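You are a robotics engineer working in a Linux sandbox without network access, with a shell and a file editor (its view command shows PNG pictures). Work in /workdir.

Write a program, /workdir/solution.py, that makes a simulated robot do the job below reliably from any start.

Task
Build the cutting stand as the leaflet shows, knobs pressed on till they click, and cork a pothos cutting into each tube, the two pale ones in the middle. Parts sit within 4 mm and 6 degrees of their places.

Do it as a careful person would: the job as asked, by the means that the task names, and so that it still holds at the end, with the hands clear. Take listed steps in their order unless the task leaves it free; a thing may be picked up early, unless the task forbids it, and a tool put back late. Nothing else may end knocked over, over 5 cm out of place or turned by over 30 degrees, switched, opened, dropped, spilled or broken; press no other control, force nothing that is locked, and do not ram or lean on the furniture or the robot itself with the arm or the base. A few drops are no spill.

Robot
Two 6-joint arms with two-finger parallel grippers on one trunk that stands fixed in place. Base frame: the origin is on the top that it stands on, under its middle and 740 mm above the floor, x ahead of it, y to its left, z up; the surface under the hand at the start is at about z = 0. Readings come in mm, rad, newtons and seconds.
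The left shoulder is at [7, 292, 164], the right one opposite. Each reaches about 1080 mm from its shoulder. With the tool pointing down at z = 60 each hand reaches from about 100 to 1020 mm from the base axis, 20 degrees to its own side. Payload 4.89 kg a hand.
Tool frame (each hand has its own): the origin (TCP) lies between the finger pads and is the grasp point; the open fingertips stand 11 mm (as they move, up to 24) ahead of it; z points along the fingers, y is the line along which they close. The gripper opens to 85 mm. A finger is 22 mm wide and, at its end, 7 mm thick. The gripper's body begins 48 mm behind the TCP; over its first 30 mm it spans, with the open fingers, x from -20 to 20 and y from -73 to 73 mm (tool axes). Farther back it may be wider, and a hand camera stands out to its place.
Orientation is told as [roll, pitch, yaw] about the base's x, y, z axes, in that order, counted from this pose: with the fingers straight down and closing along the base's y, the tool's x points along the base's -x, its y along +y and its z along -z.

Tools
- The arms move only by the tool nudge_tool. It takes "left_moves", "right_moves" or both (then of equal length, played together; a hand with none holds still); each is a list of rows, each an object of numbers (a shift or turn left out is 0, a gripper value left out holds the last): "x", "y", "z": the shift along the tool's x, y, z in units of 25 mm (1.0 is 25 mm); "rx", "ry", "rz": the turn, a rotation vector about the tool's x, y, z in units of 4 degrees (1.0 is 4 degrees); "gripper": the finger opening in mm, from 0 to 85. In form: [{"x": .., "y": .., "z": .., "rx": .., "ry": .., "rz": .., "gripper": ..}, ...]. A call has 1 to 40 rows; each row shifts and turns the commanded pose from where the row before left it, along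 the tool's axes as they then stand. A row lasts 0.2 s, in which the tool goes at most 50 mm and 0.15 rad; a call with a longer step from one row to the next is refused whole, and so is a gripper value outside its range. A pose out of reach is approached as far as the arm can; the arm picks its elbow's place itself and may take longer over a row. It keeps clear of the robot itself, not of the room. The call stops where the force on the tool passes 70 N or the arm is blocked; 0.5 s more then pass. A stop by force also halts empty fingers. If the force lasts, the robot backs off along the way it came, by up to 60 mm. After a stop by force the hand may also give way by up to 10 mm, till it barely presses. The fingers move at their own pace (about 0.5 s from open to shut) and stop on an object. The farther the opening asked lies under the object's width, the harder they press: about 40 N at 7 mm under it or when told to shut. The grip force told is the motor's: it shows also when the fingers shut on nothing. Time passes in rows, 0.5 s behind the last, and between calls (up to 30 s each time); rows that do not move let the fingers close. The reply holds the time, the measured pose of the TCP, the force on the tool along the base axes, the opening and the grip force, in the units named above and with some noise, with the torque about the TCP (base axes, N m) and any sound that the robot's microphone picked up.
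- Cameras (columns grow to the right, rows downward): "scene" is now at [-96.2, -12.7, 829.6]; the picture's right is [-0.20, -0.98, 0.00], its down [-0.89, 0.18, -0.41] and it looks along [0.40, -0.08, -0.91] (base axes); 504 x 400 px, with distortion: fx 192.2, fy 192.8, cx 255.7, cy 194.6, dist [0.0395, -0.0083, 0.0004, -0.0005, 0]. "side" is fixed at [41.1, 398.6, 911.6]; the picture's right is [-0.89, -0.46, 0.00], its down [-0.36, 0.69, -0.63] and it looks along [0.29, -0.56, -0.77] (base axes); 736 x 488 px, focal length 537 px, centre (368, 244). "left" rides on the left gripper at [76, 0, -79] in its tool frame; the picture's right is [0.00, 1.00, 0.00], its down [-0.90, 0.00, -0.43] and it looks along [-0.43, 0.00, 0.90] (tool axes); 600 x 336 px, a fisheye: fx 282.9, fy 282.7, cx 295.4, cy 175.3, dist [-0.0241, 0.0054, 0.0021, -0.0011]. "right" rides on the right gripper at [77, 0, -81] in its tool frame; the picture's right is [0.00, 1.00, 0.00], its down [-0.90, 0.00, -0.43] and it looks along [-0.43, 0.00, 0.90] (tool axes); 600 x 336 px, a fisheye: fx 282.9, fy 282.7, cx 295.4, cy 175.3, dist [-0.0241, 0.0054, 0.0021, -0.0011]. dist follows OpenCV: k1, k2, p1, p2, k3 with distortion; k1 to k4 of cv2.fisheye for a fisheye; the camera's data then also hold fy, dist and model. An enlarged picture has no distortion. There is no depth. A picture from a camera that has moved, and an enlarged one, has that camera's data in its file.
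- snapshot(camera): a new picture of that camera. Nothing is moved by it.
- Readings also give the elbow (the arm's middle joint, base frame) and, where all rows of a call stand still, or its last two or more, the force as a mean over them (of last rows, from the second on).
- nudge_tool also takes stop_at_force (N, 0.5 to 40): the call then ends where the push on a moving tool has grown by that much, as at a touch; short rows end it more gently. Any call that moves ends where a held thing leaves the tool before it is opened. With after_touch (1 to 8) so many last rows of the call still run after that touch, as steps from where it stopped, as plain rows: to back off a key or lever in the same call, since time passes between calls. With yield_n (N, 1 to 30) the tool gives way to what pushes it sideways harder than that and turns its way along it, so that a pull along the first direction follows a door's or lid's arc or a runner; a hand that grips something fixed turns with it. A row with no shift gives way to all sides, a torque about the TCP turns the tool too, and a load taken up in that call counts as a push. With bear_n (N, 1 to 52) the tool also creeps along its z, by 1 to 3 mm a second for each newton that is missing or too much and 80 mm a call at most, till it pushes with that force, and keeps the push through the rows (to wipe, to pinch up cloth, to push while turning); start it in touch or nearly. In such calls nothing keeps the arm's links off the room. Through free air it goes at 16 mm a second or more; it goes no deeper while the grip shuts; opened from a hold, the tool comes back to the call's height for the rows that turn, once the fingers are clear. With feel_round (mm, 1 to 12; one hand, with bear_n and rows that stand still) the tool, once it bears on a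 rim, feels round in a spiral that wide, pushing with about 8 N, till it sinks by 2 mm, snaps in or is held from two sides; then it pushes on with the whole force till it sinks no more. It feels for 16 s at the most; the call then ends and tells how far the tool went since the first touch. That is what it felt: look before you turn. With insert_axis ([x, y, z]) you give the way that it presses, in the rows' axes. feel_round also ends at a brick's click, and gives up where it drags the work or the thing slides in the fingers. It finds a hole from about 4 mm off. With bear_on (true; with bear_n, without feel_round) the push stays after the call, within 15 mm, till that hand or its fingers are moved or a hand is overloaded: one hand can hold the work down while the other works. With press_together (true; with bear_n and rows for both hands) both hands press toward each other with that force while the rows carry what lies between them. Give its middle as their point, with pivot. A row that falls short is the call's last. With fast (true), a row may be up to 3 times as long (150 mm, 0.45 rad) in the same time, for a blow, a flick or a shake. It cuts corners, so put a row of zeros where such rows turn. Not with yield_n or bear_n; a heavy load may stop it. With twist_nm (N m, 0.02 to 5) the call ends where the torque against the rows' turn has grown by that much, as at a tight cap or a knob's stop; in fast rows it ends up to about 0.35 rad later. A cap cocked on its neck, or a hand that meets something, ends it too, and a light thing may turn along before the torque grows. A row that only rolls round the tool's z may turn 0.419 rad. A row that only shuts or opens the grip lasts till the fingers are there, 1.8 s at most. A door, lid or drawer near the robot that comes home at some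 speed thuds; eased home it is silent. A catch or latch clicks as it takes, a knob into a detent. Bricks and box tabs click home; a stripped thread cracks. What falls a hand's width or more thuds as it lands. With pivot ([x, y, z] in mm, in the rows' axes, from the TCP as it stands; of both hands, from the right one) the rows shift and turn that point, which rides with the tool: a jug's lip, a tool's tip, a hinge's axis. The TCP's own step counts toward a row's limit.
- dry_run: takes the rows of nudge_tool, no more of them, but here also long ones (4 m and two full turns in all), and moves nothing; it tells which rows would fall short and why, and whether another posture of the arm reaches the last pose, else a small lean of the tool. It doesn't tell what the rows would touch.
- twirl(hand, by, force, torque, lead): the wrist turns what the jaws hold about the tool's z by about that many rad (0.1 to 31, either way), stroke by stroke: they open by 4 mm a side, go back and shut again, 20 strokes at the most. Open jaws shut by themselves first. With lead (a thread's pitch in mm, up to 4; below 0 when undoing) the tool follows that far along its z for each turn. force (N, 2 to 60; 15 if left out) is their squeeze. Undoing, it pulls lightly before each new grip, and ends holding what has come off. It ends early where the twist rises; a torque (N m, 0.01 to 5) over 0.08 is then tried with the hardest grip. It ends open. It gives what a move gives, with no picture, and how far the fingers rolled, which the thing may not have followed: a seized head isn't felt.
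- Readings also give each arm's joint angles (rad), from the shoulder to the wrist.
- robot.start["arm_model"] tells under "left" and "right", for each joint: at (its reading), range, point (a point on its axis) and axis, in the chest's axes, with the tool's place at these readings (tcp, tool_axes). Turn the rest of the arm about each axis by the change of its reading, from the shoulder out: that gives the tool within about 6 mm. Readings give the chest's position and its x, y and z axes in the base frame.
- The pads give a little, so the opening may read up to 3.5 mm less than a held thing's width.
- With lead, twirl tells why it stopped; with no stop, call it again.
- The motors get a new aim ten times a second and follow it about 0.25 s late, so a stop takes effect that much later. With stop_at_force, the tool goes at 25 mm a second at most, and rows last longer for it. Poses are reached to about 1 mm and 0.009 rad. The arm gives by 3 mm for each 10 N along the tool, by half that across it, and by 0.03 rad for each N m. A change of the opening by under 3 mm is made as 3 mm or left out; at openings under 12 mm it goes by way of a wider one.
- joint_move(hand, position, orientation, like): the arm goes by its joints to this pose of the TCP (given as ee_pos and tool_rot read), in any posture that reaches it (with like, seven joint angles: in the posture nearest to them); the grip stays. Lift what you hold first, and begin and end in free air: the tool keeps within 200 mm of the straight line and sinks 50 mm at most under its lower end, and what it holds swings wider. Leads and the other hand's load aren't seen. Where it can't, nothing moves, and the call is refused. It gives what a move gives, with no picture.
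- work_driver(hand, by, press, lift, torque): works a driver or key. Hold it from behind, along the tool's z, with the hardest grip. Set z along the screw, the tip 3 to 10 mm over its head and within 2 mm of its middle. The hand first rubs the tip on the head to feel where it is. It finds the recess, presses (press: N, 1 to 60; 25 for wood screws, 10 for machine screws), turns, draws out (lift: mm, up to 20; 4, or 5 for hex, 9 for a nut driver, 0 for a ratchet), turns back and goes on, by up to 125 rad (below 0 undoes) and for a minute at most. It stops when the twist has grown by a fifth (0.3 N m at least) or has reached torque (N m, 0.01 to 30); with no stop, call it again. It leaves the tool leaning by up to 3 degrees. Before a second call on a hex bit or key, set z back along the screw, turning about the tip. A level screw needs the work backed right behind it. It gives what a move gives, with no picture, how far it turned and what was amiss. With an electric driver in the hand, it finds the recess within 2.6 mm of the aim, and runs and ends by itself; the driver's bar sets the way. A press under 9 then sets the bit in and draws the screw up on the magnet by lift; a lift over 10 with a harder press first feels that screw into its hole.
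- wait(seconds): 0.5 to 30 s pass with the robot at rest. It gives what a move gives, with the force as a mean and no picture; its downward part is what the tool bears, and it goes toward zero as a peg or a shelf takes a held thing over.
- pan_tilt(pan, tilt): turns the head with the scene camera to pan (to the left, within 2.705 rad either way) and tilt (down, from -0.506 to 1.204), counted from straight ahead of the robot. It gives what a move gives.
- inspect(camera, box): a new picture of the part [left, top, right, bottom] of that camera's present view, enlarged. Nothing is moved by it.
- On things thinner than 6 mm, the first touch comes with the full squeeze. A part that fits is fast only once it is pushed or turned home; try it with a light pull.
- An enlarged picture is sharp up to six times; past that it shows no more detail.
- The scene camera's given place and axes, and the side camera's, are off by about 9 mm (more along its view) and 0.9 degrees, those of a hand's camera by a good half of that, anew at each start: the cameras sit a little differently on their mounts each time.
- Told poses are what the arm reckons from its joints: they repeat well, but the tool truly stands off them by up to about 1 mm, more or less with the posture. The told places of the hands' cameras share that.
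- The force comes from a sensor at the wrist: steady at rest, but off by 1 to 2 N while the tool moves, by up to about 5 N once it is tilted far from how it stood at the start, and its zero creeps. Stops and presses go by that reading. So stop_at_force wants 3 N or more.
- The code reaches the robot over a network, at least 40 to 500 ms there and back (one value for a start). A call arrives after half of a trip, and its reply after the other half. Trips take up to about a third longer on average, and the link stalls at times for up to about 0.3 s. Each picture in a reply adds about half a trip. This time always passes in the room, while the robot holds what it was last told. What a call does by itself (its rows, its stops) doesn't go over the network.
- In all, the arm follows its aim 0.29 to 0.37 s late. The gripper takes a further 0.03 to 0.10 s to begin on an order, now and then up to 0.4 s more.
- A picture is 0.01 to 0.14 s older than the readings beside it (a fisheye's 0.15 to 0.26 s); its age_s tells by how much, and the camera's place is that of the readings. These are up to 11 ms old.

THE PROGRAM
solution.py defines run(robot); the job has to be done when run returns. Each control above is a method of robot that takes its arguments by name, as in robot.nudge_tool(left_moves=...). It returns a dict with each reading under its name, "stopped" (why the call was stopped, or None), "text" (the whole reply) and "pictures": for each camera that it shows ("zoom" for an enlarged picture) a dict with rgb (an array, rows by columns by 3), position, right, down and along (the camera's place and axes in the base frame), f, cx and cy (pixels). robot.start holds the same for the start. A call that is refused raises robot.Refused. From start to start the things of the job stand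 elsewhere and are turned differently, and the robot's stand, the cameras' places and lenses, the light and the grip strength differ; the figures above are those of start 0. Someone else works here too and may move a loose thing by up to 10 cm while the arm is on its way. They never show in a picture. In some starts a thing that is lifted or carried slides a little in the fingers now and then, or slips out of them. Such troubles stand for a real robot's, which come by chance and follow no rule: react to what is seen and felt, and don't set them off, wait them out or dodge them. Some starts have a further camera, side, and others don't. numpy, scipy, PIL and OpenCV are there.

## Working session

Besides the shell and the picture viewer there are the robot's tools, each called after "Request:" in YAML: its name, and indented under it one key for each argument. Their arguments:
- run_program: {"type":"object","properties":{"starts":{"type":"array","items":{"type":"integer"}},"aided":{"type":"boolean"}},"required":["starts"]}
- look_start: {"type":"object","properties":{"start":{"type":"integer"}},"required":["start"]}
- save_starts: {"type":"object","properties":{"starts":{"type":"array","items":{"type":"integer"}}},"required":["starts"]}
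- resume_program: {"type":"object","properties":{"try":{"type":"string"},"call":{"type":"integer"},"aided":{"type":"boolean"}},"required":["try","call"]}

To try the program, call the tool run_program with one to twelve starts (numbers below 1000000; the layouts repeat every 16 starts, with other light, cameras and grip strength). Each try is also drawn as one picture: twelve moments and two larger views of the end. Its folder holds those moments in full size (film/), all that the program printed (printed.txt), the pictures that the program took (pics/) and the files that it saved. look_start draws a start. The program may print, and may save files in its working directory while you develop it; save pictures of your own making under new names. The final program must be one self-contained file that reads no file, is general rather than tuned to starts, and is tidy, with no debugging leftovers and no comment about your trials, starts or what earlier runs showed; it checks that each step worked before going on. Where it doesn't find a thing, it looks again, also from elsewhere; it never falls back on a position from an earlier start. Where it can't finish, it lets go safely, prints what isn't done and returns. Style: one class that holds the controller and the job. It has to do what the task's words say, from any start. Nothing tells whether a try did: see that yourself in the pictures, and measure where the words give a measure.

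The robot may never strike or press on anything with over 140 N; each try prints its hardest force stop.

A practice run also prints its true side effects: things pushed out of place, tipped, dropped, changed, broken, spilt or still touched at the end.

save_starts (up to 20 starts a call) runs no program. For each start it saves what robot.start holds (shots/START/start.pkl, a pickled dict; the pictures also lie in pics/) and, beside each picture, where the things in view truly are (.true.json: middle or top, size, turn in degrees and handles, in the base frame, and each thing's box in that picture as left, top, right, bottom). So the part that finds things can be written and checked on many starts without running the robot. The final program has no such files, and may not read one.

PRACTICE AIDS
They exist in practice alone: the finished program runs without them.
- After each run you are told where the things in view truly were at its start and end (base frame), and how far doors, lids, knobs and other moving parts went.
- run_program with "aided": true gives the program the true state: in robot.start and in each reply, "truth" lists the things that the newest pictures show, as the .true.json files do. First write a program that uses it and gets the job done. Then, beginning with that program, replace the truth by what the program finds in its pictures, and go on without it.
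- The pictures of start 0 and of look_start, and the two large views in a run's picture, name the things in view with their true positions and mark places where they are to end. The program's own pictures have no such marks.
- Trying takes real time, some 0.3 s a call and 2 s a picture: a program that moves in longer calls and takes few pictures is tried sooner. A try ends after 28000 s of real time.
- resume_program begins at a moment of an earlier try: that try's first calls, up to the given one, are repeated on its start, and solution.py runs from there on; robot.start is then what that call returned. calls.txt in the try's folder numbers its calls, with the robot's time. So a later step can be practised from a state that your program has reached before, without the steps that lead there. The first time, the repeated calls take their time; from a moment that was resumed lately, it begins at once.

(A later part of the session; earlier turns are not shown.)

```bash
cd /workdir; cat dev/p6_look.py
```

```text
    # ------------------------------------------------------------ what is where

    def add(self, sort, T, shade=None, on=None):
        thing = SimpleNamespace(name=f"{sort} {next(self.numbers)}", sort=sort, kind=KINDS[sort], shade=shade,
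                                T=None, on=None, sure=False, tries=0)
        self.things.append(thing)
        self.note(thing, T, on)
        return thing

    def note(self, thing, T, on=None):
        """Keeps where the thing is and what it sits in; what sits in it goes along. T is None while it is held."""
        for rider in self.things:
            if rider.on is thing:
                self.note(rider, T @ np.linalg.inv(thing.T) @ rider.T, thing)
        if T is not None and thing.sort == "cutting" and on is None:
            T = pose(T[:3, 3], axes_along(T[:3, 2], Z))
            stem = carry(T, np.outer(np.arange(-85, 5, 5), Z))
            if T[2, 2] > 0.4 and any(np.linalg.norm(stem - hole[:3, 3], axis=1).min() < 14 for hole in self.holder_holes()):
                on = self.holder
        for stand, seat in self.seats(thing.sort) if T is not None and on is None else ():
            if T[2, 2] > 0.98 and apart(T, seat)[0] < (9 if thing.sort == "tube" else 3.5):
                T, on = seat if thing.sort == "tube" else T, stand
        thing.T, thing.on = T, on
        if T is None:
            self.blocks[thing.name] = []
        else:
            self.blocks[thing.name] = cutting_blocks(T) if thing.sort == "cutting" else boxes(thing.kind.shape, T)

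    def forget(self, thing, place):
        """Gives the thing up as lost somewhere near this place."""
        log('  FORGET', thing.name, np.round(place))
        self.things = [known for known in self.things if known is not thing]
        self.last_seen[thing.sort] = np.array(place)
        del self.blocks[thing.name]

    def all_of(self, *sorts):
        return [thing for thing in self.things if thing.sort in sorts]

    def unfitted(self, sort, shade=None):
        """The known things of this sort and shade that aren't part of the stand yet."""
        return [thing for thing in self.all_of(sort) if thing.on is not self.plinth and shade in (None, thing.shade)]

    def holder_holes(self):
        return [self.holder.T @ pose((x, 0, 102)) for x in HOLDER_HOLES]

    def seats(self, sort):
        """Where a thing of this sort can sit in the plinth or the rack, as (the stand, the pose)."""
        return ([(self.plinth, self.plinth.T @ seat) for step, seat, _ in STEPS if step == sort]
                + [(self.rack, self.rack.T @ pose((x, 0, 6))) for x in RACK_HOLES if sort == "tube"])

    # ------------------------------------------------------------ looking

    def screens(self, without=(), leaves=False):
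        """The blocks that hide what lies behind them."""
        return [b for name, blocks in self.blocks.items() if name not in without
                and name.split()[0] not in ("top", "unseen", "walls", "tube")
                for b in (blocks[:-1] if name.startswith("cutting") and not leaves else blocks)]

    def shoot(self, hand, without=()):
        """A picture from a hand's camera, as a view in which the robot and the known things hide what they cover."""
        picture = self.robot.inspect(camera=hand, box=ZOOM)["pictures"]["zoom"]
        hidden = []
        for side in HANDS:
            centres, radii = arm_balls(arm_rods(self.arms[side], arm_at(self.arms[side], self.joints(side)[None])[1]))
            opening = min(self.width(side), 85)
            balls = np.vstack([pad_balls(opening), hand_balls(opening)[7 * (side == hand):]])
            hidden += [np.column_stack([centres[0], radii + 12])[:-4 if side == hand else None],
                       np.column_stack([carry(self.tool(side), balls[:, :3]), balls[:, 3] + 2])]
        view = make_view(picture, self.eye[hand], hidden)
        veil(view, self.screens(without))
        return view

    def tool_for_view(self, hand, target, distance, yaw, lean=0.0, heading=0.0):
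        """The tool pose from which the camera looks at the target, leaning by that much from straight down."""
        axes = turn(Z, heading) @ turn(Y, lean) @ turn(Z, yaw - heading) @ np.column_stack([Y, X, -Z])
        return pose(np.asarray(target, float) - distance * axes[:, 2], axes) @ np.linalg.inv(self.mount[hand])

    def viewpoints(self, hand, points, distance, without):
        """Tool poses with a view of the points: the poses, the directions of view and how good each view is."""
        target, arm = points.mean(0), self.arms[hand]
        slants = [(0, 0), *itertools.product((22, 42, 60, 76), range(0, 360, 30))]
        options = np.array([(far, yaw, *slant) for far in (0, 70, 160) for yaw in range(0, 360, 45) for slant in slants])
        poses = np.stack([self.tool_for_view(hand, target, distance + far, *rest) for far, *rest in options])
        free = self.room_at(hand, poses, np.vstack([pad_balls(85), hand_balls(85)]), self.obstacles_for(hand)) > 25
        poses, options = poses[free], options[free]
        eyes, Q = (poses @ self.mount[hand])[:, :3, 3], joints_for(arm, poses)[0]
        centres, radii = arm_balls(arm_rods(arm, arm_at(arm, Q)[1])[:4])
        screens, seen = self.screens(without, True) + self.arm_blocks(other(hand), self.rest[other(hand)])[:7], np.zeros(len(poses))
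        if len(self.load[other(hand)]):
            screens += ball_blocks(self.tool(other(hand)), hand_balls(self.width(other(hand)))[::2], 2)
        for point in points:
            seen += (hits(point, eyes - point, screens) > 1) & (rod_gap(centres, radii, eyes, point + 0 * eyes, 10) > 0)
        return poses, unit(target - eyes), seen / len(points) - options[:, 0] / 900 - (options[:, 2] / 130) ** 2

    def look(self, hand, points, count, distance=200, without=(), views=(), axis=0 * Z):
        """Adds views of the points, from well spread places, up to count; the other hand helps where this one can't.

        The views of a thin thing with this axis are across it, and spread round it.
        """
        views, across = list(views), np.eye(3) - np.outer(axis, axis)
        for side in (hand, other(hand)):
            if len(views) >= count or len(self.load[side]) or side != hand and len(views) > 1:
                continue
            poses, ways, merit = self.viewpoints(side, points, distance, without)
            Q, merit = joints_for(self.arms[side], poses)[0], merit - 0.7 * (ways @ axis) ** 2
            for _ in range(count + 10):
                if len(views) == count or not np.any(merit > 0):
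                    break
                spreads = [90 - np.abs(angle_between(ways @ across, view.told[:3, 2] @ across) - 90) for view in views]
                spread = np.min([*spreads, np.full(len(ways), 60)], 0)
                best = np.argmax(merit + spread / 70 - 0.06 * np.abs(Q - self.joints(side)).max(1) - 9 * (merit <= 0))
                if self.travel(side, poses[best], 85, tries=12):
                    views.append(self.shoot(side, without))
                    merit[angle_between(ways, ways[best]) < 12] = 0
                else:
                    merit[np.abs(Q - Q[best]).max(1) < 0.5] = 0
        return views

    def look_at(self, hand, thing, count, views=()):
        """Adds close views of the thing, up to count."""
        distance = 300 if np.ptp(thing.kind.balls[:, 0]) > 150 else 190
        axis = thing.T[:3, 2] * (thing.sort in ("cutting", "tube"))
        return self.look(hand, self.marks_of(thing), count, distance, [thing.name], views, axis)

    # ------------------------------------------------------------ finding

    def survey(self):
        """Looks over the whole top with both hands, sets their cameras right and notes all that they show."""
        stations = {"right": ((230, -330, 520, 90), (480, -330, 520, 0), (200, -90, 520, 40), (450, -70, 520, 0),
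                              (300, -20, 400, -75), (300, -20, 380, 90)),
                    "left": ((430, 100, 520, 0), (400, 320, 520, 0), (170, 220, 520, -40), (300, 20, 400, 75),
                             (300, 20, 380, -90))}
        seen = {hand: [] for hand in HANDS}
        for hand in HANDS[::-1]:
            for x, y, distance, yaw in stations[hand]:
                if any(self.travel(hand, self.tool_for_view(hand, (x, y, 0), distance, yaw + by), 85) for by in (0, 45, 90)):
                    seen[hand].append(self.shoot(hand))
                if seen["right"] and len(self.blocks["unseen"]) < 3:
                    self.blocks["unseen"].append(block(matches(HOLDER, seen["right"])[0][1], (165, 45, 205)))
                    log('  holder first', fmt(self.blocks["unseen"][-1][0]))
        views = seen["left"] + seen["right"]
        boards = [(shape, matches(shape, views)[0][1]) for shape in (PLINTH, RAIL)]
        for hand in HANDS:
            boards = list(zip((PLINTH, RAIL), calibrate(self.eye[hand], seen[hand], boards)))
        leaflet = matches(LEAFLET, views, ((380, 680), (-300, 250)), turns=(-15, 15))[0][1]
        self.blocks.update(leaflet=leaflet_blocks(leaflet), walls=find_walls(views))
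        score, second = matches(LEAFLET, views, ((380, 680), (leaflet[1, 3] + 420, 800)), turns=(-9, 9))[0]
        if score > 0.2:
            self.blocks["other kit"] = other_kit_blocks(second)
        self.holder, self.rack = (self.add(sort, locate(KINDS[sort].shape, views)[0][1]) for sort in ("holder", "rack"))
        self.plinth = self.add("plinth", boards[0][1])
        for _, hole in self.seats("tube")[4:]:
            self.add("tube", hole)
        for view in views:
            veil(view, self.screens())
        rail = self.add("rail", boards[1][1])
        self.blocks["unseen"] = [block(pose((330, -100, 0)), (400, 570, 70)), block(self.holder.T, (160, 50, 205))]
        for hand in HANDS[::-1]:
            seen[hand] += self.look(hand, self.marks_of(self.plinth), 4, 250, [self.plinth.name, rail.name])
            own = [view for view in seen[hand] if view.eye is self.eye[hand]]
            self.note(self.plinth, calibrate(self.eye[hand], own, boards, (3, 2, 2))[0])
            if hand == "right":
                seen[hand] += self.look(hand, carry(self.holder.T, brick((-130, 0, 130), (-45, 45), [25])), 4, 340)
        views = seen["left"] + seen["right"]
        for sort in ("upright", "knob", "cutting"):
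            self.discover(sort, views, TABLE, heights=[0])
        del self.blocks["unseen"][0]
        save_views(views, 'survey')
        for view in views:
            veil(view, self.screens())
        self.unseen = unseen_share(views)

    def discover(self, sort, views, area, heights=(0, 28)):
        """Notes the things of this sort that the views show in the area and that aren't known yet."""
        kind = KINDS[sort]
        if sort == "cutting":
            holes = self.holder_holes() + [seat for _, seat in self.seats(sort) if self.fitted("rail", STEPS[2][1])]
            found = find_cuttings(views, area, holes, [thing.T for thing in self.all_of(sort) if thing.T is not None])
        else:
            found = find_tubes(views, area) if sort == "tube" else locate(kind.shape, views, kind.count, heights, area=area)
        log('  discover', sort, [(round(s, 2), fmt(T)) for s, T in found[:5]])
        for share, T in found:
            shade = shade_of(T, views) if sort == "cutting" else None
            solid = self.obstacles(["unseen", *(cutting.name for cutting in self.all_of("cutting"))])
            apart_from_all = sort == "cutting" or gap(middle_of(kind.shape, T)[None, None], np.zeros(1), solid) > 2
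            missing = sum(thing.shade == shade for thing in self.all_of(sort)) < (2 if shade else kind.count)
            if share > (0.25 if sort == "knob" else 0.5) and apart_from_all and missing:
                self.add(sort, T, shade).sure = share > 0.75

    def search(self, sort, enough, looks=14):
        """Looks near the last place of such a thing, and where the top was seen least, till there is enough."""
        low = self.obstacles(["top", "unseen", *(thing.name for thing in self.all_of("cutting"))])
        need = self.unseen + 0.01
        if sort in self.last_seen:
            need = 0.05 * need + np.exp(-np.linalg.norm(CELLS - self.last_seen[sort], axis=1) / 120)
        need *= gap(CELLS[:, None], np.zeros(1), low + [block(b[0] @ pose(14 * Z), b[1]) for b in self.blocks["leaflet"][2:]]) > 5
        near, views, height = np.linalg.norm(CELLS - CELLS[:, None], axis=2) < 75, [], 190 if sort == "tube" else 75
        for _ in range(looks):
            if enough():
                break
            patch = np.flatnonzero(near[np.argmax(near @ need)])
            points = CELLS[patch[np.argsort(-need[patch])[:16:2]]]
            log('  search', sort, np.round(points.mean(0)))
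            before, middles = self.blocks["unseen"], (points.mean(0), self.last_seen.get(sort, points[0]))
            self.blocks["unseen"] = before + [block(pose(middle * (1, 1, 0)), (200, 200, height)) for middle in middles]
            new = self.look(nearer_hand(points[0]), points + (height - 75) * Z / 3, 3 + (sort == "tube"), 225 + height)
            self.blocks["unseen"] = before
            need *= unseen_share(new)
            need[patch] *= 0.1
            views = views[-9:] + new
            if new:
                self.discover(sort, views, around(points.mean(0), 200))
        return enough()

    def marks_of(self, thing):
        """Points of the thing that a view should show."""
        if thing.sort == "cutting":
            return carry(thing.T, np.outer((-70, -35, 4, 8, 12), Z))
        corners = np.vstack(thing.kind.shape.solids)
        return carry(thing.T, np.linspace(corners.min(0), corners.max(0), 7)[1:-1])

    def refit(self, thing, views):
        """The thing's pose by these views, and how well they agree with it."""
        if thing.sort == "tube":
            T, share = fit_tube(thing.T, views)
            return tube_at_rest(T), share
        if thing.sort != "cutting":
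            return fit_knob(thing.T, views) if thing.sort == "knob" else fit_part(thing.kind.shape, thing.T, views)
        fits = [fit_cutting(thing.T, views, firmness=2.0)]
        if thing.on and thing.T[2, 2] > 0.97:
            fits.append(fit_corked(pose(thing.T[:3, 3]), views))
        return max(fits, key=lambda found: found[1])

    def examine(self, hand, thing):
        """Looks closely at the thing, unless that was just done, and notes where it is. Returns whether it is there."""
        if thing is self.examined:
            return True
        self.examined = thing
        if thing.on is self.rack:
            self.follow(hand, thing.on)
            return True
        views = self.look_at(hand, thing, 2 if thing.sort in ("upright", "rail") else 3)
        if len(views) < 2:
            return True
        T, share = self.refit(thing, views)
        log('  examine', thing.name, fmt(T), round(share, 2), np.round(apart(T, thing.T), 1))
        if share < (0.35 if thing.sort == "knob" else 0.45):
            self.forget(thing, thing.T[:3, 3])
            if thing.on is self.holder:
                self.follow(hand, self.holder)
            self.discover(thing.sort, views, around(T[:3, 3], 120))
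            return False
        self.note(thing, T)
        thing.shade, thing.sure = thing.shade and shade_of(T, views), True
        if thing.sort == "cutting" and len(self.all_of("knob")) < 2:
            self.discover("knob", views, around(T[:3, 3], 80))
        if thing.sort == "knob" and abs(T[2, 2]) < 0.5:
            views = self.look(hand, self.marks_of(thing), 3, 170, [thing.name], axis=np.cross(Z, T[:3, 2])) + views
            self.note(thing, fit_knob(T, views)[0])
        if thing.sort == "tube" and T[2, 2] < 0.9:
            self.tell_ends(hand, thing)
        return True

    def tell_ends(self, hand, tube):
        """Looks closely at both ends of a fallen tube, to note which is its bottom."""
        def rounded(T):
            views = self.look(hand, carry(T, np.outer((-5, 0, 10), Z)), 1, 170, [tube.name], axis=2 * T[:3, 2])
            save_views(views, f'end{self.robot.n}'); log('  END', self.robot.n, np.round(T[:3].ravel(), 4).tolist())
            return sum(roundness(T, view) for view in views)

        self.note(tube, max((tube.T, other_way_up(tube.T, 145)), key=rounded))

    def follow(self, hand, stand):
        """Looks whether the plinth, the rack or the holder is where it was, and finds it anew if it isn't."""
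        shape, without = stand.kind.shape, [stand.name]
        views = self.look_at(hand, stand, 2)
        T, share = self.refit(stand, views) if views else (stand.T, 1)
        log('  follow', stand.name, fmt(T), round(share, 2), np.round(apart(T, stand.T), 1))
        if share < 0.5:
            without += [thing.name for thing in self.things if thing.on is stand]
            views += self.look(hand, self.marks_of(stand), 3, 480, without)
            turns = (yaw_of(stand.T) - 60, yaw_of(stand.T) + 60)
            fits = locate(shape, views, area=around(stand.T[:3, 3], 150), turns=turns)
            share, T = max([(share + 0.1, T), *fits], key=lambda match: match[0])
            log('  found', stand.name, fmt(T), round(share, 2), np.round(apart(T, stand.T), 1))
        self.note(stand, T)
```

```bash
cd /workdir; cat dev/p5_motion.py; cat dev/p9_dev.py
```

```text
# ---------------------------------------------------------------- the robot at work

APPROACH, HOVER = 50, 14

# An arm at rest is folded on its own side, or swung inward where its shoulder's housing would be in the way.
FOLDED = {hand: np.array([swing, -0.45, 1.25, 0.8, np.pi / 2, 0]) for hand, swing in zip(HANDS, (-0.5, 0.3))}
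SWUNG_IN = np.array([1.1, -0.1, 1.0, 2.1, np.pi / 2, 0])


class CuttingStand:
    """The controller of both arms, and the job."""

    def __init__(self, robot):
        self.robot, self.state = robot, robot.start
        self.arms = {hand: make_arm(hand, robot.start) for hand in HANDS}
        self.aim = {hand: self.tool(hand) for hand in HANDS}
        self.opening = {hand: 85.0 for hand in HANDS}
        self.load = {hand: np.zeros((0, 4)) for hand in HANDS}
        self.mount = {hand: np.linalg.inv(self.tool(hand)) @ told_camera(robot.start["pictures"][hand]) for hand in HANDS}
        self.eye = {hand: SimpleNamespace(fix=np.eye(4), cast=None) for hand in HANDS}
        self.blocks = {"trunk": trunk_blocks(self.arms.values()), "top": [block(pose(-500 * Z), (3000, 3000, 500))],
                       "unseen": [block(pose((510, 0, 0)), (220, 900, 200)), block(pose((680, 0, 0)), (70, 900, 268))]}
        self.rest = dict(FOLDED)
        self.random = np.random.default_rng(0)
        self.things, self.numbers, self.last_seen, self.unseen = [], itertools.count(), {}, np.ones(len(CELLS))
        self.plinth = self.holder = self.rack = self.examined = None
        self.failures, self.clicks, self.holder_shift = [], 0, np.zeros(3)

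    # ------------------------------------------------------------ moving

    def tool(self, hand):
        axes = Rotation.from_euler("xyz", self.state[hand + "_tool_rot"]).as_matrix() @ FINGERS_DOWN
        return pose(self.state[hand + "_ee_pos"], axes)

    def width(self, hand):
        return self.state[hand + "_grip_width"]

    def joints(self, hand):
        return joints_for(self.arms[hand], self.aim[hand][None])[0][0]

    def squeezes(self, hand):
        return self.state[hand + "_finger_force"] > 0.6

    def holds(self, hand):
        """Whether the fingers press on something; they are given a moment to settle before the answer is no."""
        if not self.squeezes(hand):
            self.settle(hand)
        return self.squeezes(hand)

    def send(self, hand, poses, opening=None, **options):
        """Plays tool poses, one a row. Returns why the robot stopped early, or None."""
        stopped = None
        while len(poses) and not stopped:
            poses = in_rows([self.aim[hand], *poses])
            now, poses = poses[:40], poses[40:]
            rows = [row_between(A, B) for A, B in zip([self.aim[hand], *now], now)]
            if opening is not None:
                rows[0]["gripper"] = self.opening[hand] = float(opening)
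            self.state = self.robot.nudge_tool(**{hand + "_moves": rows}, **options)
            tool, stopped, opening = self.tool(hand), self.state["stopped"], None
            self.clicks += "heard:" in self.state["text"] and "snap" in self.state["text"]
            off, twist = apart(now[-1], tool)
            self.aim[hand] = tool if stopped or off > 2.5 or twist > 1.2 else now[-1].copy()
            if stopped and "left the tool" in stopped and self.squeezes(hand):
                passed = np.argmin([sum(apart(T, tool)) for T in now])
                poses, stopped = np.concatenate([now[max(passed, 1):], poses]), None
        return stopped

    def slide(self, hand, goal, speed=150, **options):
        """Moves the tool on a straight line, at this speed in mm a second."""
        way, twist = apart(self.aim[hand], goal)
        rows = int(np.ceil(max(way / (0.2 * speed), twist / 7, 1)))
        return self.send(hand, between(self.aim[hand], goal, np.arange(1, rows + 1) / rows), **options)

    def grip(self, hand, opening):
        self.send(hand, [self.aim[hand]], opening)

    def settle(self, hand):
        self.send(hand, [self.aim[hand]] * 2)

    def obstacles(self, without=()):
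        return [b for name, blocks in self.blocks.items() if name not in without for b in blocks]

    def obstacles_for(self, hand, without=()):
        """What a hand has to keep clear of while the other arm is at rest."""
        return self.obstacles(without) + self.arm_blocks(other(hand), self.rest[other(hand)])

    def arm_blocks(self, hand, Q):
        T, joints = arm_at(self.arms[hand], Q[None])
        blocks = [rod(a[0], b[0], radius + 20) for a, b, radius, _ in arm_rods(self.arms[hand], joints)]
        blocks += ball_blocks(T[0], self.load[hand][::len(self.load[hand]) // 12 + 1], 25)
        return blocks + [block(T[0] @ pose((20, 0, -65)), (70, 65, 85), 25)]

    def clearance(self, hand, Q, balls, blocks):
        """How far the arm and the balls on its tool stay from the blocks and the arm, for each row of joint angles."""
        T, joints = arm_at(self.arms[hand], Q)
        rods = arm_rods(self.arms[hand], joints)
        (centres, radii), at = arm_balls(rods), placed_balls(T, balls)
        upper, wrist = rods[0][3] + rods[1][3], rods[-1][3]
        least = np.minimum(gap(at, balls[:, 3], blocks), gap(centres[:, upper:], radii[upper:] + 8, blocks))
        foreign = [b for b in blocks if not any(b is own for own in self.blocks["trunk"])]
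        for shoulder in ((centres[:, :upper], radii[:upper] + 8), keel_balls(self.arms[hand], joints)):
            least = np.minimum(least, 5 * gap(*shoulder, foreign))
        for a, b, radius, _ in rods[:2] + rods[3:4]:
            least = np.minimum(least, rod_gap(at, balls[:, 3], a, b, radius + 10))
        for a, b, radius, _ in rods[:2]:
            least = np.minimum(least, rod_gap(centres[:, -wrist:], radii[-wrist:], a, b, radius + 12))
        return least

    def room_at(self, hand, T, balls, blocks):
        """The clearance at each of the tool poses; far below zero where a pose is out of reach."""
        Q, reached = joints_for(self.arms[hand], T)
        room = np.full(len(T), -1e3)
        if reached.any():
            room[reached] = self.clearance(hand, Q[reached], balls, blocks)
        return room

    def route(self, hand, goal, opening, tries, care=1.0):
        """Joint angles, closely spaced, along a free way to the goal pose; None if no way is found.

        Away from its ends, the way keeps more and more clear of all that is known, and high over what isn't.
        """
        arm, ends = self.arms[hand], np.stack([self.aim[hand], goal])
        (first, last), (_, reached) = joints_for(arm, ends)
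        balls = np.vstack([pad_balls(opening), hand_balls(opening), self.load[hand]])
        blocks = self.obstacles() + self.arm_blocks(other(hand), self.joints(other(hand)))
        rooms, heights = self.clearance(hand, np.stack([first, last]), balls, blocks), lowest(ends, balls)

        def free_part(a, b):
            Q = np.linspace(a, b, int(joint_span(a, b)) + 2)
            T = arm_at(arm, Q)[0]
            off = np.linalg.norm(T[:, None, :3, 3] - ends[:, :3, 3], axis=2)
            free = self.clearance(hand, Q, balls, blocks) >= np.minimum(25 * care, (rooms + 0.1 * care * off).min(1)) - 1.5
            free &= lowest(T, balls) >= care * np.minimum(140, (heights + 0.25 * off).min(1) - 15)
            free &= np.abs(joints_for(arm, T)[0] - Q).max(1) < 0.01
            return Q[:np.argmin([*free, False])]

        def waypoint(turns, corner):
            """Above the ends at first; then near the corner, or on the way from it to a posture with the hand high."""
            T = arm_at(arm, corner[None])[0]
            by = (60, 140, 260)[turns] * Z if turns < 3 else self.random.uniform((-120, -120, -20), (120, 120, 160))
            (near,), (fine,) = joints_for(arm, shifted(T, by))
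            high = self.random.uniform((-0.6, -0.4, 0.9, 0.8, 1.2, -2), (1.2, 0.5, 2.0, 2.2, 1.9, 2))
            return near if fine and (turns < 3 or turns % 2) else corner + (high - corner) * self.random.uniform(0.2, 1, 6)

        return connect(first, last, free_part, waypoint, tries) if reached and rooms[1] > -3 else None

    def travel(self, hand, goal, opening=None, alone=True, tries=120):
        """Takes the tool round everything known to the goal pose. Returns whether it got there."""
        if alone:
            self.park(other(hand))
        widest = min(max(opening or 0, self.width(hand)), 85)
        Q = self.route(hand, goal, widest, tries)
        if Q is None and tries > 50:
            Q = self.route(hand, goal, widest, tries, care=0.35)
        if Q is None:
            return False
        T = arm_at(self.arms[hand], Q)[0]
        spins = Rotation.from_matrix(T[:-1, :3, :3].transpose(0, 2, 1) @ T[1:, :3, :3]).magnitude()
        steps = np.maximum(np.linalg.norm(np.diff(T[:, :3, 3], axis=0), axis=1) / 45, spins / 0.135)
        gone = np.r_[0, np.cumsum(np.maximum(steps, np.abs(np.diff(Q, axis=0)).max(1) / 0.2) + 1e-9)]
        rows = np.arange(int(np.ceil(gone[-1])) + 2)
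        pace = np.minimum(1, np.minimum(rows + 1, len(rows) - rows) / 3)
        marks = np.cumsum(pace) / pace.sum() * gone[-1]
        poses = arm_at(self.arms[hand], np.column_stack([np.interp(marks, gone, q) for q in Q.T]))[0]
        poses[-1] = goal
        stopped = self.send(hand, [*poses, goal], opening)
        off, twist = apart(goal, self.tool(hand))
        return not stopped and off < 4 and twist < 2

    def rest_clear_of(self, place):
        """Chooses the postures of rest that leave room at this place."""
        for hand in HANDS:
            self.rest[hand] = SWUNG_IN if gap(place[None, None], np.zeros(1), self.arm_blocks(hand, FOLDED[hand])[:1]) < 90 else FOLDED[hand]

    def park(self, hand):
        """Takes the arm to its posture of rest, if it isn't there yet."""
        rest = arm_at(self.arms[hand], self.rest[hand][None])[0][0]
        return apart(rest, self.aim[hand])[0] < 5 or self.travel(hand, rest, alone=False)



# ---------------------------------------------------------------- DEV ONLY
import pickle, sys, time, os, json, traceback
LOG = None
def log(*a):
    LOG.write(' '.join(map(str, a)) + '\n'); LOG.flush()
def fmt(T):
    if T is None: return 'None'
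    return '(%.1f %.1f %.1f|z %.2f %.2f %.2f|yaw %.1f)' % (*T[:3, 3], *T[:3, 2], yaw_of(T))
class Rec:
    chaos = None
    def __init__(s, robot, n0):
        s.r, s.n, s.start, s.Refused, s.out = robot, n0, robot.start, robot.Refused, open('replies.pkl', 'wb')
    def __getattr__(s, name):
        def call(**k):
            if name == 'nudge_tool' and s.chaos: s.chaos(k)
            rep = getattr(s.r, name)(**k); s.n += 1
            pickle.dump((s.n, name, k, rep), s.out); s.out.flush()
            if name == 'nudge_tool':
                h = 'left' if 'left_moves' in k else 'right'
                o = {a: b for a, b in k.items() if 'moves' not in a}
                if o or rep['stopped'] or 'sound' in rep['text'] or 'click' in rep['text'] or 'gripper' in k[h + '_moves'][0] and len(k[h + '_moves']) == 1:
                    extra = [l for l in rep['text'].split('\n') if not l.startswith(('left_', 'right_', 'time_s', 'chest', 'head pan')) and 'joints allow' not in l]
                    log(f'   #{s.n}', h[0], len(k[h + '_moves']), o, rep[h + '_ee_pos'], 'F', rep[h + '_wrist_force'], 'w', rep[h + '_grip_width'], rep[h + '_finger_force'], ' / '.join(extra).replace("the force on the tool changed by as much as was asked; the commanded pose now lies on the row's line, as far along as the tool got", 'FORCE')[:330])
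            return rep
        return call
def save_views(views, tag):
    pickle.dump([SimpleNamespace(**{**v.__dict__, 'rgb': v.rgb.astype('f2'), 'maps': {}}) for v in views], open(f'views_{tag}.pkl', 'wb'))
def load_views(path):
    V = pickle.load(open(path, 'rb'))
    for v in V: v.rgb = v.rgb.astype('f4')
    return V
def listing(job):
    for t in job.things:
        if t.sort != 'tube': log('  *', t.name, t.shade or '', fmt(t.T), t.on.name if t.on else '')
def checkpoint(job, tag):
    pickle.dump((job.robot.n, {k: (next(v) if k == 'numbers' else v) for k, v in job.__dict__.items() if k != 'robot' and not callable(v)}), open(f'ck_{tag}.pkl', 'wb'))
    log('CHECKPOINT', tag, 'call', job.robot.n, 't', job.state['time_s'])
def restore(path, robot):
    n, d = pickle.load(open(path, 'rb'))
    job = CuttingStand.__new__(CuttingStand); job.__dict__.update(d); job.robot = robot(n)
    job.numbers = itertools.count(job.numbers)
    for t in job.things: t.kind = KINDS[t.sort]
    return job
def run(robot):
    global LOG
    LOG = open('log.txt', 'w'); t0 = time.time()
    env = dict(globals()); env['robot'] = robot
    try:
        exec(compile(open('/workdir/dev/script.py').read(), 'script', 'exec'), env)
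    except Exception:
        log(traceback.format_exc()); print(traceback.format_exc()[-900:])
    log('real', round(time.time() - t0))
def chaos(job, todo):
    # todo: {sort: [fraction of the travel at which the fingers open for a moment, or None, ...]}
    def hook(k):
        h = 'left' if 'left_moves' in k else 'right'; rows = k[h + '_moves']
        held = [t for t in job.things if t.T is None]
        if len(k) == 1 and len(rows) > 7 and len(job.load[h]) and held and todo.get(held[0].sort):
            f = todo[held[0].sort].pop(0)
            if f is not None:
                i = int(f * (len(rows) - 5)); log('  CHAOS', held[0].name, i, len(rows))
                rows[i]['gripper'] = job.width(h) + 12; rows[i + 4]['gripper'] = job.opening[h]
    job.robot.chaos = hook
def go_on(job, done):
    # runs work() from a checkpoint after so many steps
    job.take_stock = lambda: None
    if done >= 0: job.clear_parts = lambda: None
    left = [max(done, 0)]; install = job.install
    def skip(*step):
        left[0] -= 1
        return left[0] >= 0 or install(*step)
    job.install = skip
    job.work()
```

```bash
cd /workdir; cat dev/p4_find.py
```

```text
# ---------------------------------------------------------------- finding things

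TABLE = ((-110, 760), (-640, 520))
CELL = 3.0


def ground(area, z=0.0):
    """The points of a level grid over the area, as rows along x by columns along y."""
    x, y = np.meshgrid(np.arange(*area[0], CELL), np.arange(*area[1], CELL), indexing="ij")
    return np.stack([x, y, z + 0 * x], axis=2)


CELLS = ground(TABLE, 18)[::7, ::7].reshape(-1, 3)


def around(place, radius):
    return (place[0] - radius, place[0] + radius), (place[1] - radius, place[1] + radius)


def unseen_share(views):
    """For each of the top's cells, how likely these views would have missed a thing there."""
    return 0.4 ** sum((sighted(view, CELLS)[1] for view in views), np.zeros(len(CELLS)))


def matches(shape, views, area=TABLE, turns=None, height=0.0, count=1):
    """The poses in which the shape best explains its colour in the views, as (score, pose), best first."""
    found = []
    for rest in shape.rests:
        probe = rest.probe
        extent = np.linalg.norm(probe[:, :2], axis=1).max()
        margin = int(extent / CELL) + 1
        wider = [(low - margin * CELL, high + margin * CELL) for low, high in area]
        maps = {z: tint_at(views, shape.tint, ground(wider, z + height))[0].astype(np.float32) for z in set(probe[:, 2])}
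        step = min(np.degrees(5 / extent), 10)
        best, best_turn = -np.ones(next(iter(maps.values())).shape), 0
        for degrees in np.arange(*(turns or (0, rest.period)), step):
            cells = np.round(probe[:, :2] @ turn(Z, degrees)[:2, :2].T / CELL).astype(int) + margin
            score = 0
            for z, colour in maps.items():
                level = probe[:, 2] == z
                kernel = np.bincount(cells[level] @ (2 * margin + 1, 1), probe[level, 3], (2 * margin + 1) ** 2)
                score = score + cv2.filter2D(colour, -1, kernel.reshape(2 * margin + 1, -1), borderType=cv2.BORDER_CONSTANT)
            best, best_turn = np.maximum(best, score), np.where(score > best, degrees, best_turn)
        best, best_turn = best[margin:-margin, margin:-margin], best_turn[margin:-margin, margin:-margin]
        peaks = np.argwhere(best == ndimage.maximum_filter(best, 9))
        for i, j in sorted(peaks, key=lambda at: -best[tuple(at)])[:4 * count]:
            T = flat_pose(area[0][0] + CELL * i, area[1][0] + CELL * j, height, best_turn[i, j]) @ rest.pose
            found.append((float(best[i, j]), T))
    return distinct(shape, found)[:count]


def middle_of(shape, T):
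    return carry(T, (shape.solids[0].min(0) + shape.solids[0].max(0)) / 2) if hasattr(shape, "solids") else T[:3, 3]


def fit_part(shape, T, views, reaches=(8, 4, 2)):
    """As fit, for a thing that stands on the top; a loose part that doesn't fit so may rest on something else."""
    T, share = fit(shape, T, views, ON_TOP, reaches, firmness=1.5)
    if 0.1 < share < 0.75 and any(shape is part for part in (UPRIGHT, RAIL, KNOB)):
        raised, better = fit(shape, T, views, FREE[:, :3] if shape is KNOB else FREE, (14, 10, 6, 4, 2.5), firmness=0.5)
        if better > share + 0.15 and carry(raised, np.vstack(shape.solids))[:, 2].min() > -3:
            return raised, better
    return T, share


def locate(shape, views, count=1, heights=(0,), **search):
    """The best fitting poses of the shape, as (share of its edges that agree, pose), best first."""
    found = [T for z in heights for score, T in matches(shape, views, height=z, count=count + 3, **search) if score > 0.12]
    return distinct(shape, [fit_part(shape, T, views, (14, 8, 4, 2.5))[::-1] for T in found])


def distinct(shape, found):
    kept = []
    for score, T in sorted(found, key=lambda match: -match[0]):
        if all(np.linalg.norm(middle_of(shape, T) - middle_of(shape, better)) > 22 for _, better in kept):
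            kept.append((score, T))
    return kept


def directions(count):
    """Unit vectors spread evenly over the sphere."""
    z = 1 - (2 * np.arange(count) + 1) / count
    a = np.arange(count) * np.pi * (3 - np.sqrt(5))
    return np.column_stack([np.sqrt(1 - z * z) * np.cos(a), np.sqrt(1 - z * z) * np.sin(a), z])


def read(volume, corner, spacing, points):
    """The values of a grid of cubes at these points."""
    cells = np.clip(np.round((points - corner) / spacing).astype(int), 0, np.array(volume.shape) - 1)
    return volume[cells[..., 0], cells[..., 1], cells[..., 2]]


def rod_freedom(T):
    return np.column_stack([FREE[:, :3], np.vstack([np.zeros((3, 2)), T[:3, :2]])])


def other_way_up(T, length):
    return T @ pose(length * Z, turn(X, 180))


def bore_seen(T, views):
    """How surely the views show the rim of a knob's bore at T's origin; below zero if they show a plain face."""
    total = 0
    for view in views:
        uv, seen = sighted(view, carry(T, lathe(*((0, r) for r in (3, 3.8, 4.6, 5.4, 7, 7.8)), sides=16)), "brass")
        light = np.log(sample(view.rgb, uv).mean(1) + 10).reshape(6, 16)
        rim = np.median(light[4:].min(0) - light[:4].min(0))
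        facing = T[:3, 2] @ unit(T[:3, 3] - view.told[:3, 3])
        if facing > 0.25: log('    bore', round(facing, 2), round(rim, 2), round(seen.mean(), 2))
        total += ramp(facing, 0.25, 0.6) * ramp(seen.mean(), 0.6, 1) * (ramp(rim, 0, 0.24) - 0.5)
    return total


def fit_knob(T, views):
    """As fit_part, for a knob in any attitude."""
    attitudes = [np.eye(3)] + [turn(Z, yaw) @ turn(Y, 90) for yaw in range(0, 180, 30)]
    fits = [fit_part(KNOB, pose(middle_of(KNOB, T), axes) @ pose(-11.5 * Z), views) for axes in attitudes]
    log('    knob', [round(s, 2) for _, s in fits])
    T, share = max(fits, key=lambda found: found[1] + 0.06 * found[0][2, 2])
    return max((T, other_way_up(T, 23)), key=lambda T: bore_seen(T, views)), share


def roundness(T, view):
    """How much better the tube's rounded bottom than a square end fits the view at T's origin."""
    light = cv2.GaussianBlur(np.log(view.rgb.mean(2) + 10), (0, 0), 0.8)
    shifts, strengths = np.array(list(itertools.product(np.arange(-3, 3.1, 0.5), [0], np.arange(-7, 7.1, 0.5)))), []
    T = pose(T[:3, 3], axes_along(T[:3, 2], np.cross(T[:3, 2], view.told[:3, 2])))
    for shape in (TUBE, SQUARE_END):
        points, normals = outline(shape, T, view, 1.5)
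        end = (points - T[:3, 3]) @ T[:3, 2] < 12
        uv, normals = project(view, points[end] + (shifts @ T[:3, :3].T)[:, None])[0], normals[end]
        step = np.abs(sample(light, uv + 1.5 * normals) - sample(light, uv - 1.5 * normals))
        strengths.append(np.minimum(step / 0.06, 1).mean(1).max() if end.any() else 0)
    log('    roundness', np.round(strengths, 2))
    return strengths[0] - strengths[1]


def fit_tube(T, views):
    """The pose that lays a tube on the views, and how well they agree with it, from 0 to 1."""
    heights = np.arange(-60, 206)
    window = np.r_[np.full(10, -1.5), np.full(10, 2), np.ones(126), np.full(10, 2), np.full(10, -1.5)] / 166
    for reach in (12, 7, 4):
        T, _ = fit(None, T, views, rod_freedom(T), [reach] * 2, tube_marks, 0.3)
        ridges = [glass_ridge(T, view, heights, 1) for view in views]
        along = sum(np.maximum(ridge.max(1), 0) * seen for ridge, _, _, seen in ridges) / (sum(seen for *_, seen in ridges) + 0.7)
        score = np.correlate(along, window)
        T = T @ pose((score.argmax() - 50) * Z)
    return T, float(min(2.2 * score.max(), 1))


def tube_at_rest(T):
    """Sets a tube that nearly stands upright, and one that nearly lies on the top level."""
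    middle, axis = middle_of(TUBE, T), T[:3, 2]
    if abs(axis[2]) > 0.99:
        axis = Z
    elif abs(axis[2]) < 0.12 and middle[2] < 17:
        middle[2], axis = 12.5, axis * (1, 1, 0)
    return pose(middle, axes_along(axis)) @ pose(-72.5 * Z)


def tube_matches(views, area):
    """Poses of a rod of glass with none round it, in any attitude, as (score, pose), best first."""
    wider, spacing = [(low - 80, high + 80) for low, high in area], 2 * CELL
    layers = [tint_at(views, "glass", ground(wider, z)[::2, ::2]) for z in np.arange(0, 290, spacing)]
    glass = ndimage.uniform_filter(np.stack([value ** 2 * count / (count + 1) * (count > 1) for value, count in layers], 2), 2)
    glass -= 0.8 * ndimage.uniform_filter(glass, 9)
    corner, ways, found = np.array([wider[0][0], wider[1][0], 0]) - CELL, directions(1200)[:610], []
    for cell in np.argsort(-glass, axis=None)[:3000:2]:
        middle = corner + spacing * np.array(np.unravel_index(cell, glass.shape))
        way = ways[middle[2] - 72 * ways[:, 2] > -8]
        score = np.sqrt(np.maximum(read(glass, corner, spacing, middle + way[:, None] * np.arange(-66, 67, 11)[:, None]), 0)).mean(1)
        if len(way):
            found.append((float(score.max()), pose(middle, axes_along(way[score.argmax()])) @ pose(-72.5 * Z)))
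    return distinct(TUBE, found)


def find_tubes(views, area):
    """The tubes in the area, as (agreement, pose), best first."""
    fits = [fit_tube(T, views) for _, T in tube_matches(views, area)[:24]]
    return distinct(TUBE, [(share, tube_at_rest(T)) for T, share in fits])


def cutting_matches(views, area, top=125):
    """Poses where a cork has a thin green stem on one side and leaves on the other, as (score, pose), best first."""
    wider = [(low - 90, high + 90) for low, high in area]
    levels, corner = np.arange(0, top + 90, CELL), np.array([wider[0][0], wider[1][0], 0])

    def volume(name):
        layers = [tint_at(views, name, ground(wider, z)) for z in levels]
        return np.stack([value ** 2 * count / (count + 0.5) * (count > 1) for value, count in layers], 2).astype(np.float32)

    green, cork = volume("stem"), ndimage.uniform_filter(volume("cork"), 5)
    leafy, thick = ndimage.maximum_filter(ndimage.uniform_filter(green, 3), 7), ndimage.uniform_filter(green, 5)
    thin = ndimage.maximum_filter(np.minimum(green, 2 * (green - thick)), 2)
    likely = (cork > 0.3) & (ndimage.maximum_filter(green, 21) > 0.3)
    likely[1::2] = likely[:, 1::2] = likely[:, :, 1::2] = likely[:, :, :2] = likely[:, :, levels > top] = False
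    ways, found = directions(1500), []
    for middle in corner + CELL * np.argwhere(likely):
        way = ways[middle[2] - 90 * ways[:, 2] > -6]
        stem = read(thin, corner, CELL, middle - way[:, None] * np.arange(24, 86, 6)[:, None]).mean(1)
        leaves = read(leafy, corner, CELL, middle + way[:, None] * np.arange(30, 76, 15)[:, None]).mean(1)
        score = np.maximum(stem, 0) * (0.3 + leaves) * read(cork, corner, CELL, middle[None])
        found.append((float(score.max()), pose(middle - 3 * way[score.argmax()], axes_along(way[score.argmax()]))))
    return distinct(CORK, [match for match in found if match[0] > 0.02])


def leafiness(T, views):
    """How surely there is green where the cutting's leaves should be."""
    rings = np.stack([lathe((z, 0), (z, 7), (z, 14), (z, 21), sides=12) for z in (48, 62)])
    value, count = tint_at(views, "green", carry(T, rings))
    return float(np.mean((value * (count > 0)).max(1))) if count.any() else 0.5


def stem_share(T, views):
    """How much of the stem's line is green in these views."""
    stem = [stem_marks(T, view, 1) for view in views]
    error, weight = np.concatenate([mark_errors(m, T)[0] for m in stem]), np.concatenate([m.weight for m in stem])
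    return float((np.sum(weight * (np.abs(error) < 6)) + 1) / (len(weight) + 3))


def fit_cutting(T, views, firmness=0.0):
    """The pose that lays the cork's outline and the stem on the views, and how well all agrees, from 0 to 1."""
    anchor = T
    for reach in (8, 5, 3, 2):
        T, _ = fit(CORK, T, views, rod_freedom(T), [reach], stem_marks, firmness, anchor)
    inside = tint_at(views, "cork", carry(T, lathe((-6, 5), (4, 9), (12, 9), sides=6)))[0].mean()
    edges = max(fit(CORK, T, views, FIXED, [2])[1], 0)
    return T, float(np.sqrt(stem_share(T, views) * inside * (0.4 + 0.6 * edges) * min(1, 0.1 + 1.2 * leafiness(T, views))))


def fit_stem(T, views):
    """As fit_cutting, by the stem alone, for a cutting whose cork the fingers hide; every view that shows it must agree."""
    T, _ = fit(None, T, views, np.kron(np.eye(2), T[:3, :2]), (14, 10, 6, 4, 2), stem_marks, 3.0)
    shares = sorted(stem_share(T, [view]) for view in views)
    return T, float(np.mean(shares) * shares[len(shares) > 2])


def fit_corked(T, views):
    """As fit_cutting, for a cutting that hangs by its cork in a hole, with its stem out of sight."""
    T, edges = fit(HEAD, T, views, FREE[:, :3], (7, 4, 2), firmness=3.0)
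    inside = tint_at(views, "cork", carry(T, lathe((5, 7), (11, 7), sides=6)))[0].mean()
    log('    corked', round(edges, 2), round(inside, 2), round(leafiness(T, views), 2))
    return T, float(np.sqrt(inside * (0.3 + 0.7 * max(edges, 0))) * leafiness(T, views))


def same_cutting(A, B):
    """Whether two poses lean on the same cork or the same stem."""
    off = A[:3, 3] - B[:3, 3] + 6 * (A[:3, 2] - B[:3, 2])
    stem = carry(np.linalg.inv(B) @ A, np.outer((-30, -55, -80), Z))
    astray = np.linalg.norm(stem - np.outer(np.clip(stem[:, 2], -95, 60), Z), axis=1)
    return np.linalg.norm(off * (1, 1, 0.6)) < (19 if angle_between(A[:3, 2], B[:3, 2]) > 35 else 24) or np.median(astray) < 9


def find_cuttings(views, area, holes, known):
    """The cuttings in the area or in the holes, but for those at the known poses, as (agreement, pose), best first."""
    kept = [(1, T) for T in known]
    fits = [fit_cutting(T, views)[::-1] for _, T in cutting_matches(views, area)[:32]]
    fits += [fit_corked(T, views)[::-1] for T in holes if tint_at(views, "green", carry(T, 50 * Z))[1] > 1]
    for score, T in sorted(fits, key=lambda match: -match[0]):
        if score > 0.4 and not any(same_cutting(T, better) for _, better in kept):
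            kept.append((score, T))
    return kept[len(known):]


def shade_of(T, views):
    """Whether the cutting is dark or pale, by the hue of its stem and its leaves."""
    local = np.vstack([np.outer(np.arange(-80, -20, 0.5), Z), lathe((45, 4), (55, 10), (55, 20), (70, 10), sides=12)])
    hues = [[-18.0]]
    for view in views:
        uv, seen = sighted(view, carry(T, local))
        green = seen & (sample(tint(view, "green"), uv) > 0.8)
        hues.append(sample(view.maps["hue"], uv)[green])
    return "dark" if np.mean(np.concatenate(hues) < -16) > 0.5 else "pale"


def find_walls(views):
    """The blocks of the walls behind and to the right of the top, from their brown skirting."""
    brown, count = tint_at(views, "skirting", ground(((100, 900), (-850, -300))))

    def first(seen, brown, start, sign, otherwise):
        share = np.sum(brown * seen, 1) / np.maximum(np.sum(seen, 1), 12)
        return start + sign * CELL * np.argmax(share > 0.4) if np.any(share > 0.4) else otherwise

    back = first(count[160:, 110:] > 0, brown[160:, 110:], 580, 1, 680)
    right = first(count[:150, ::-1].T[60:] > 0, brown[:150, ::-1].T[60:], -481, -1, -550)
    return wall_blocks(back, right)
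```

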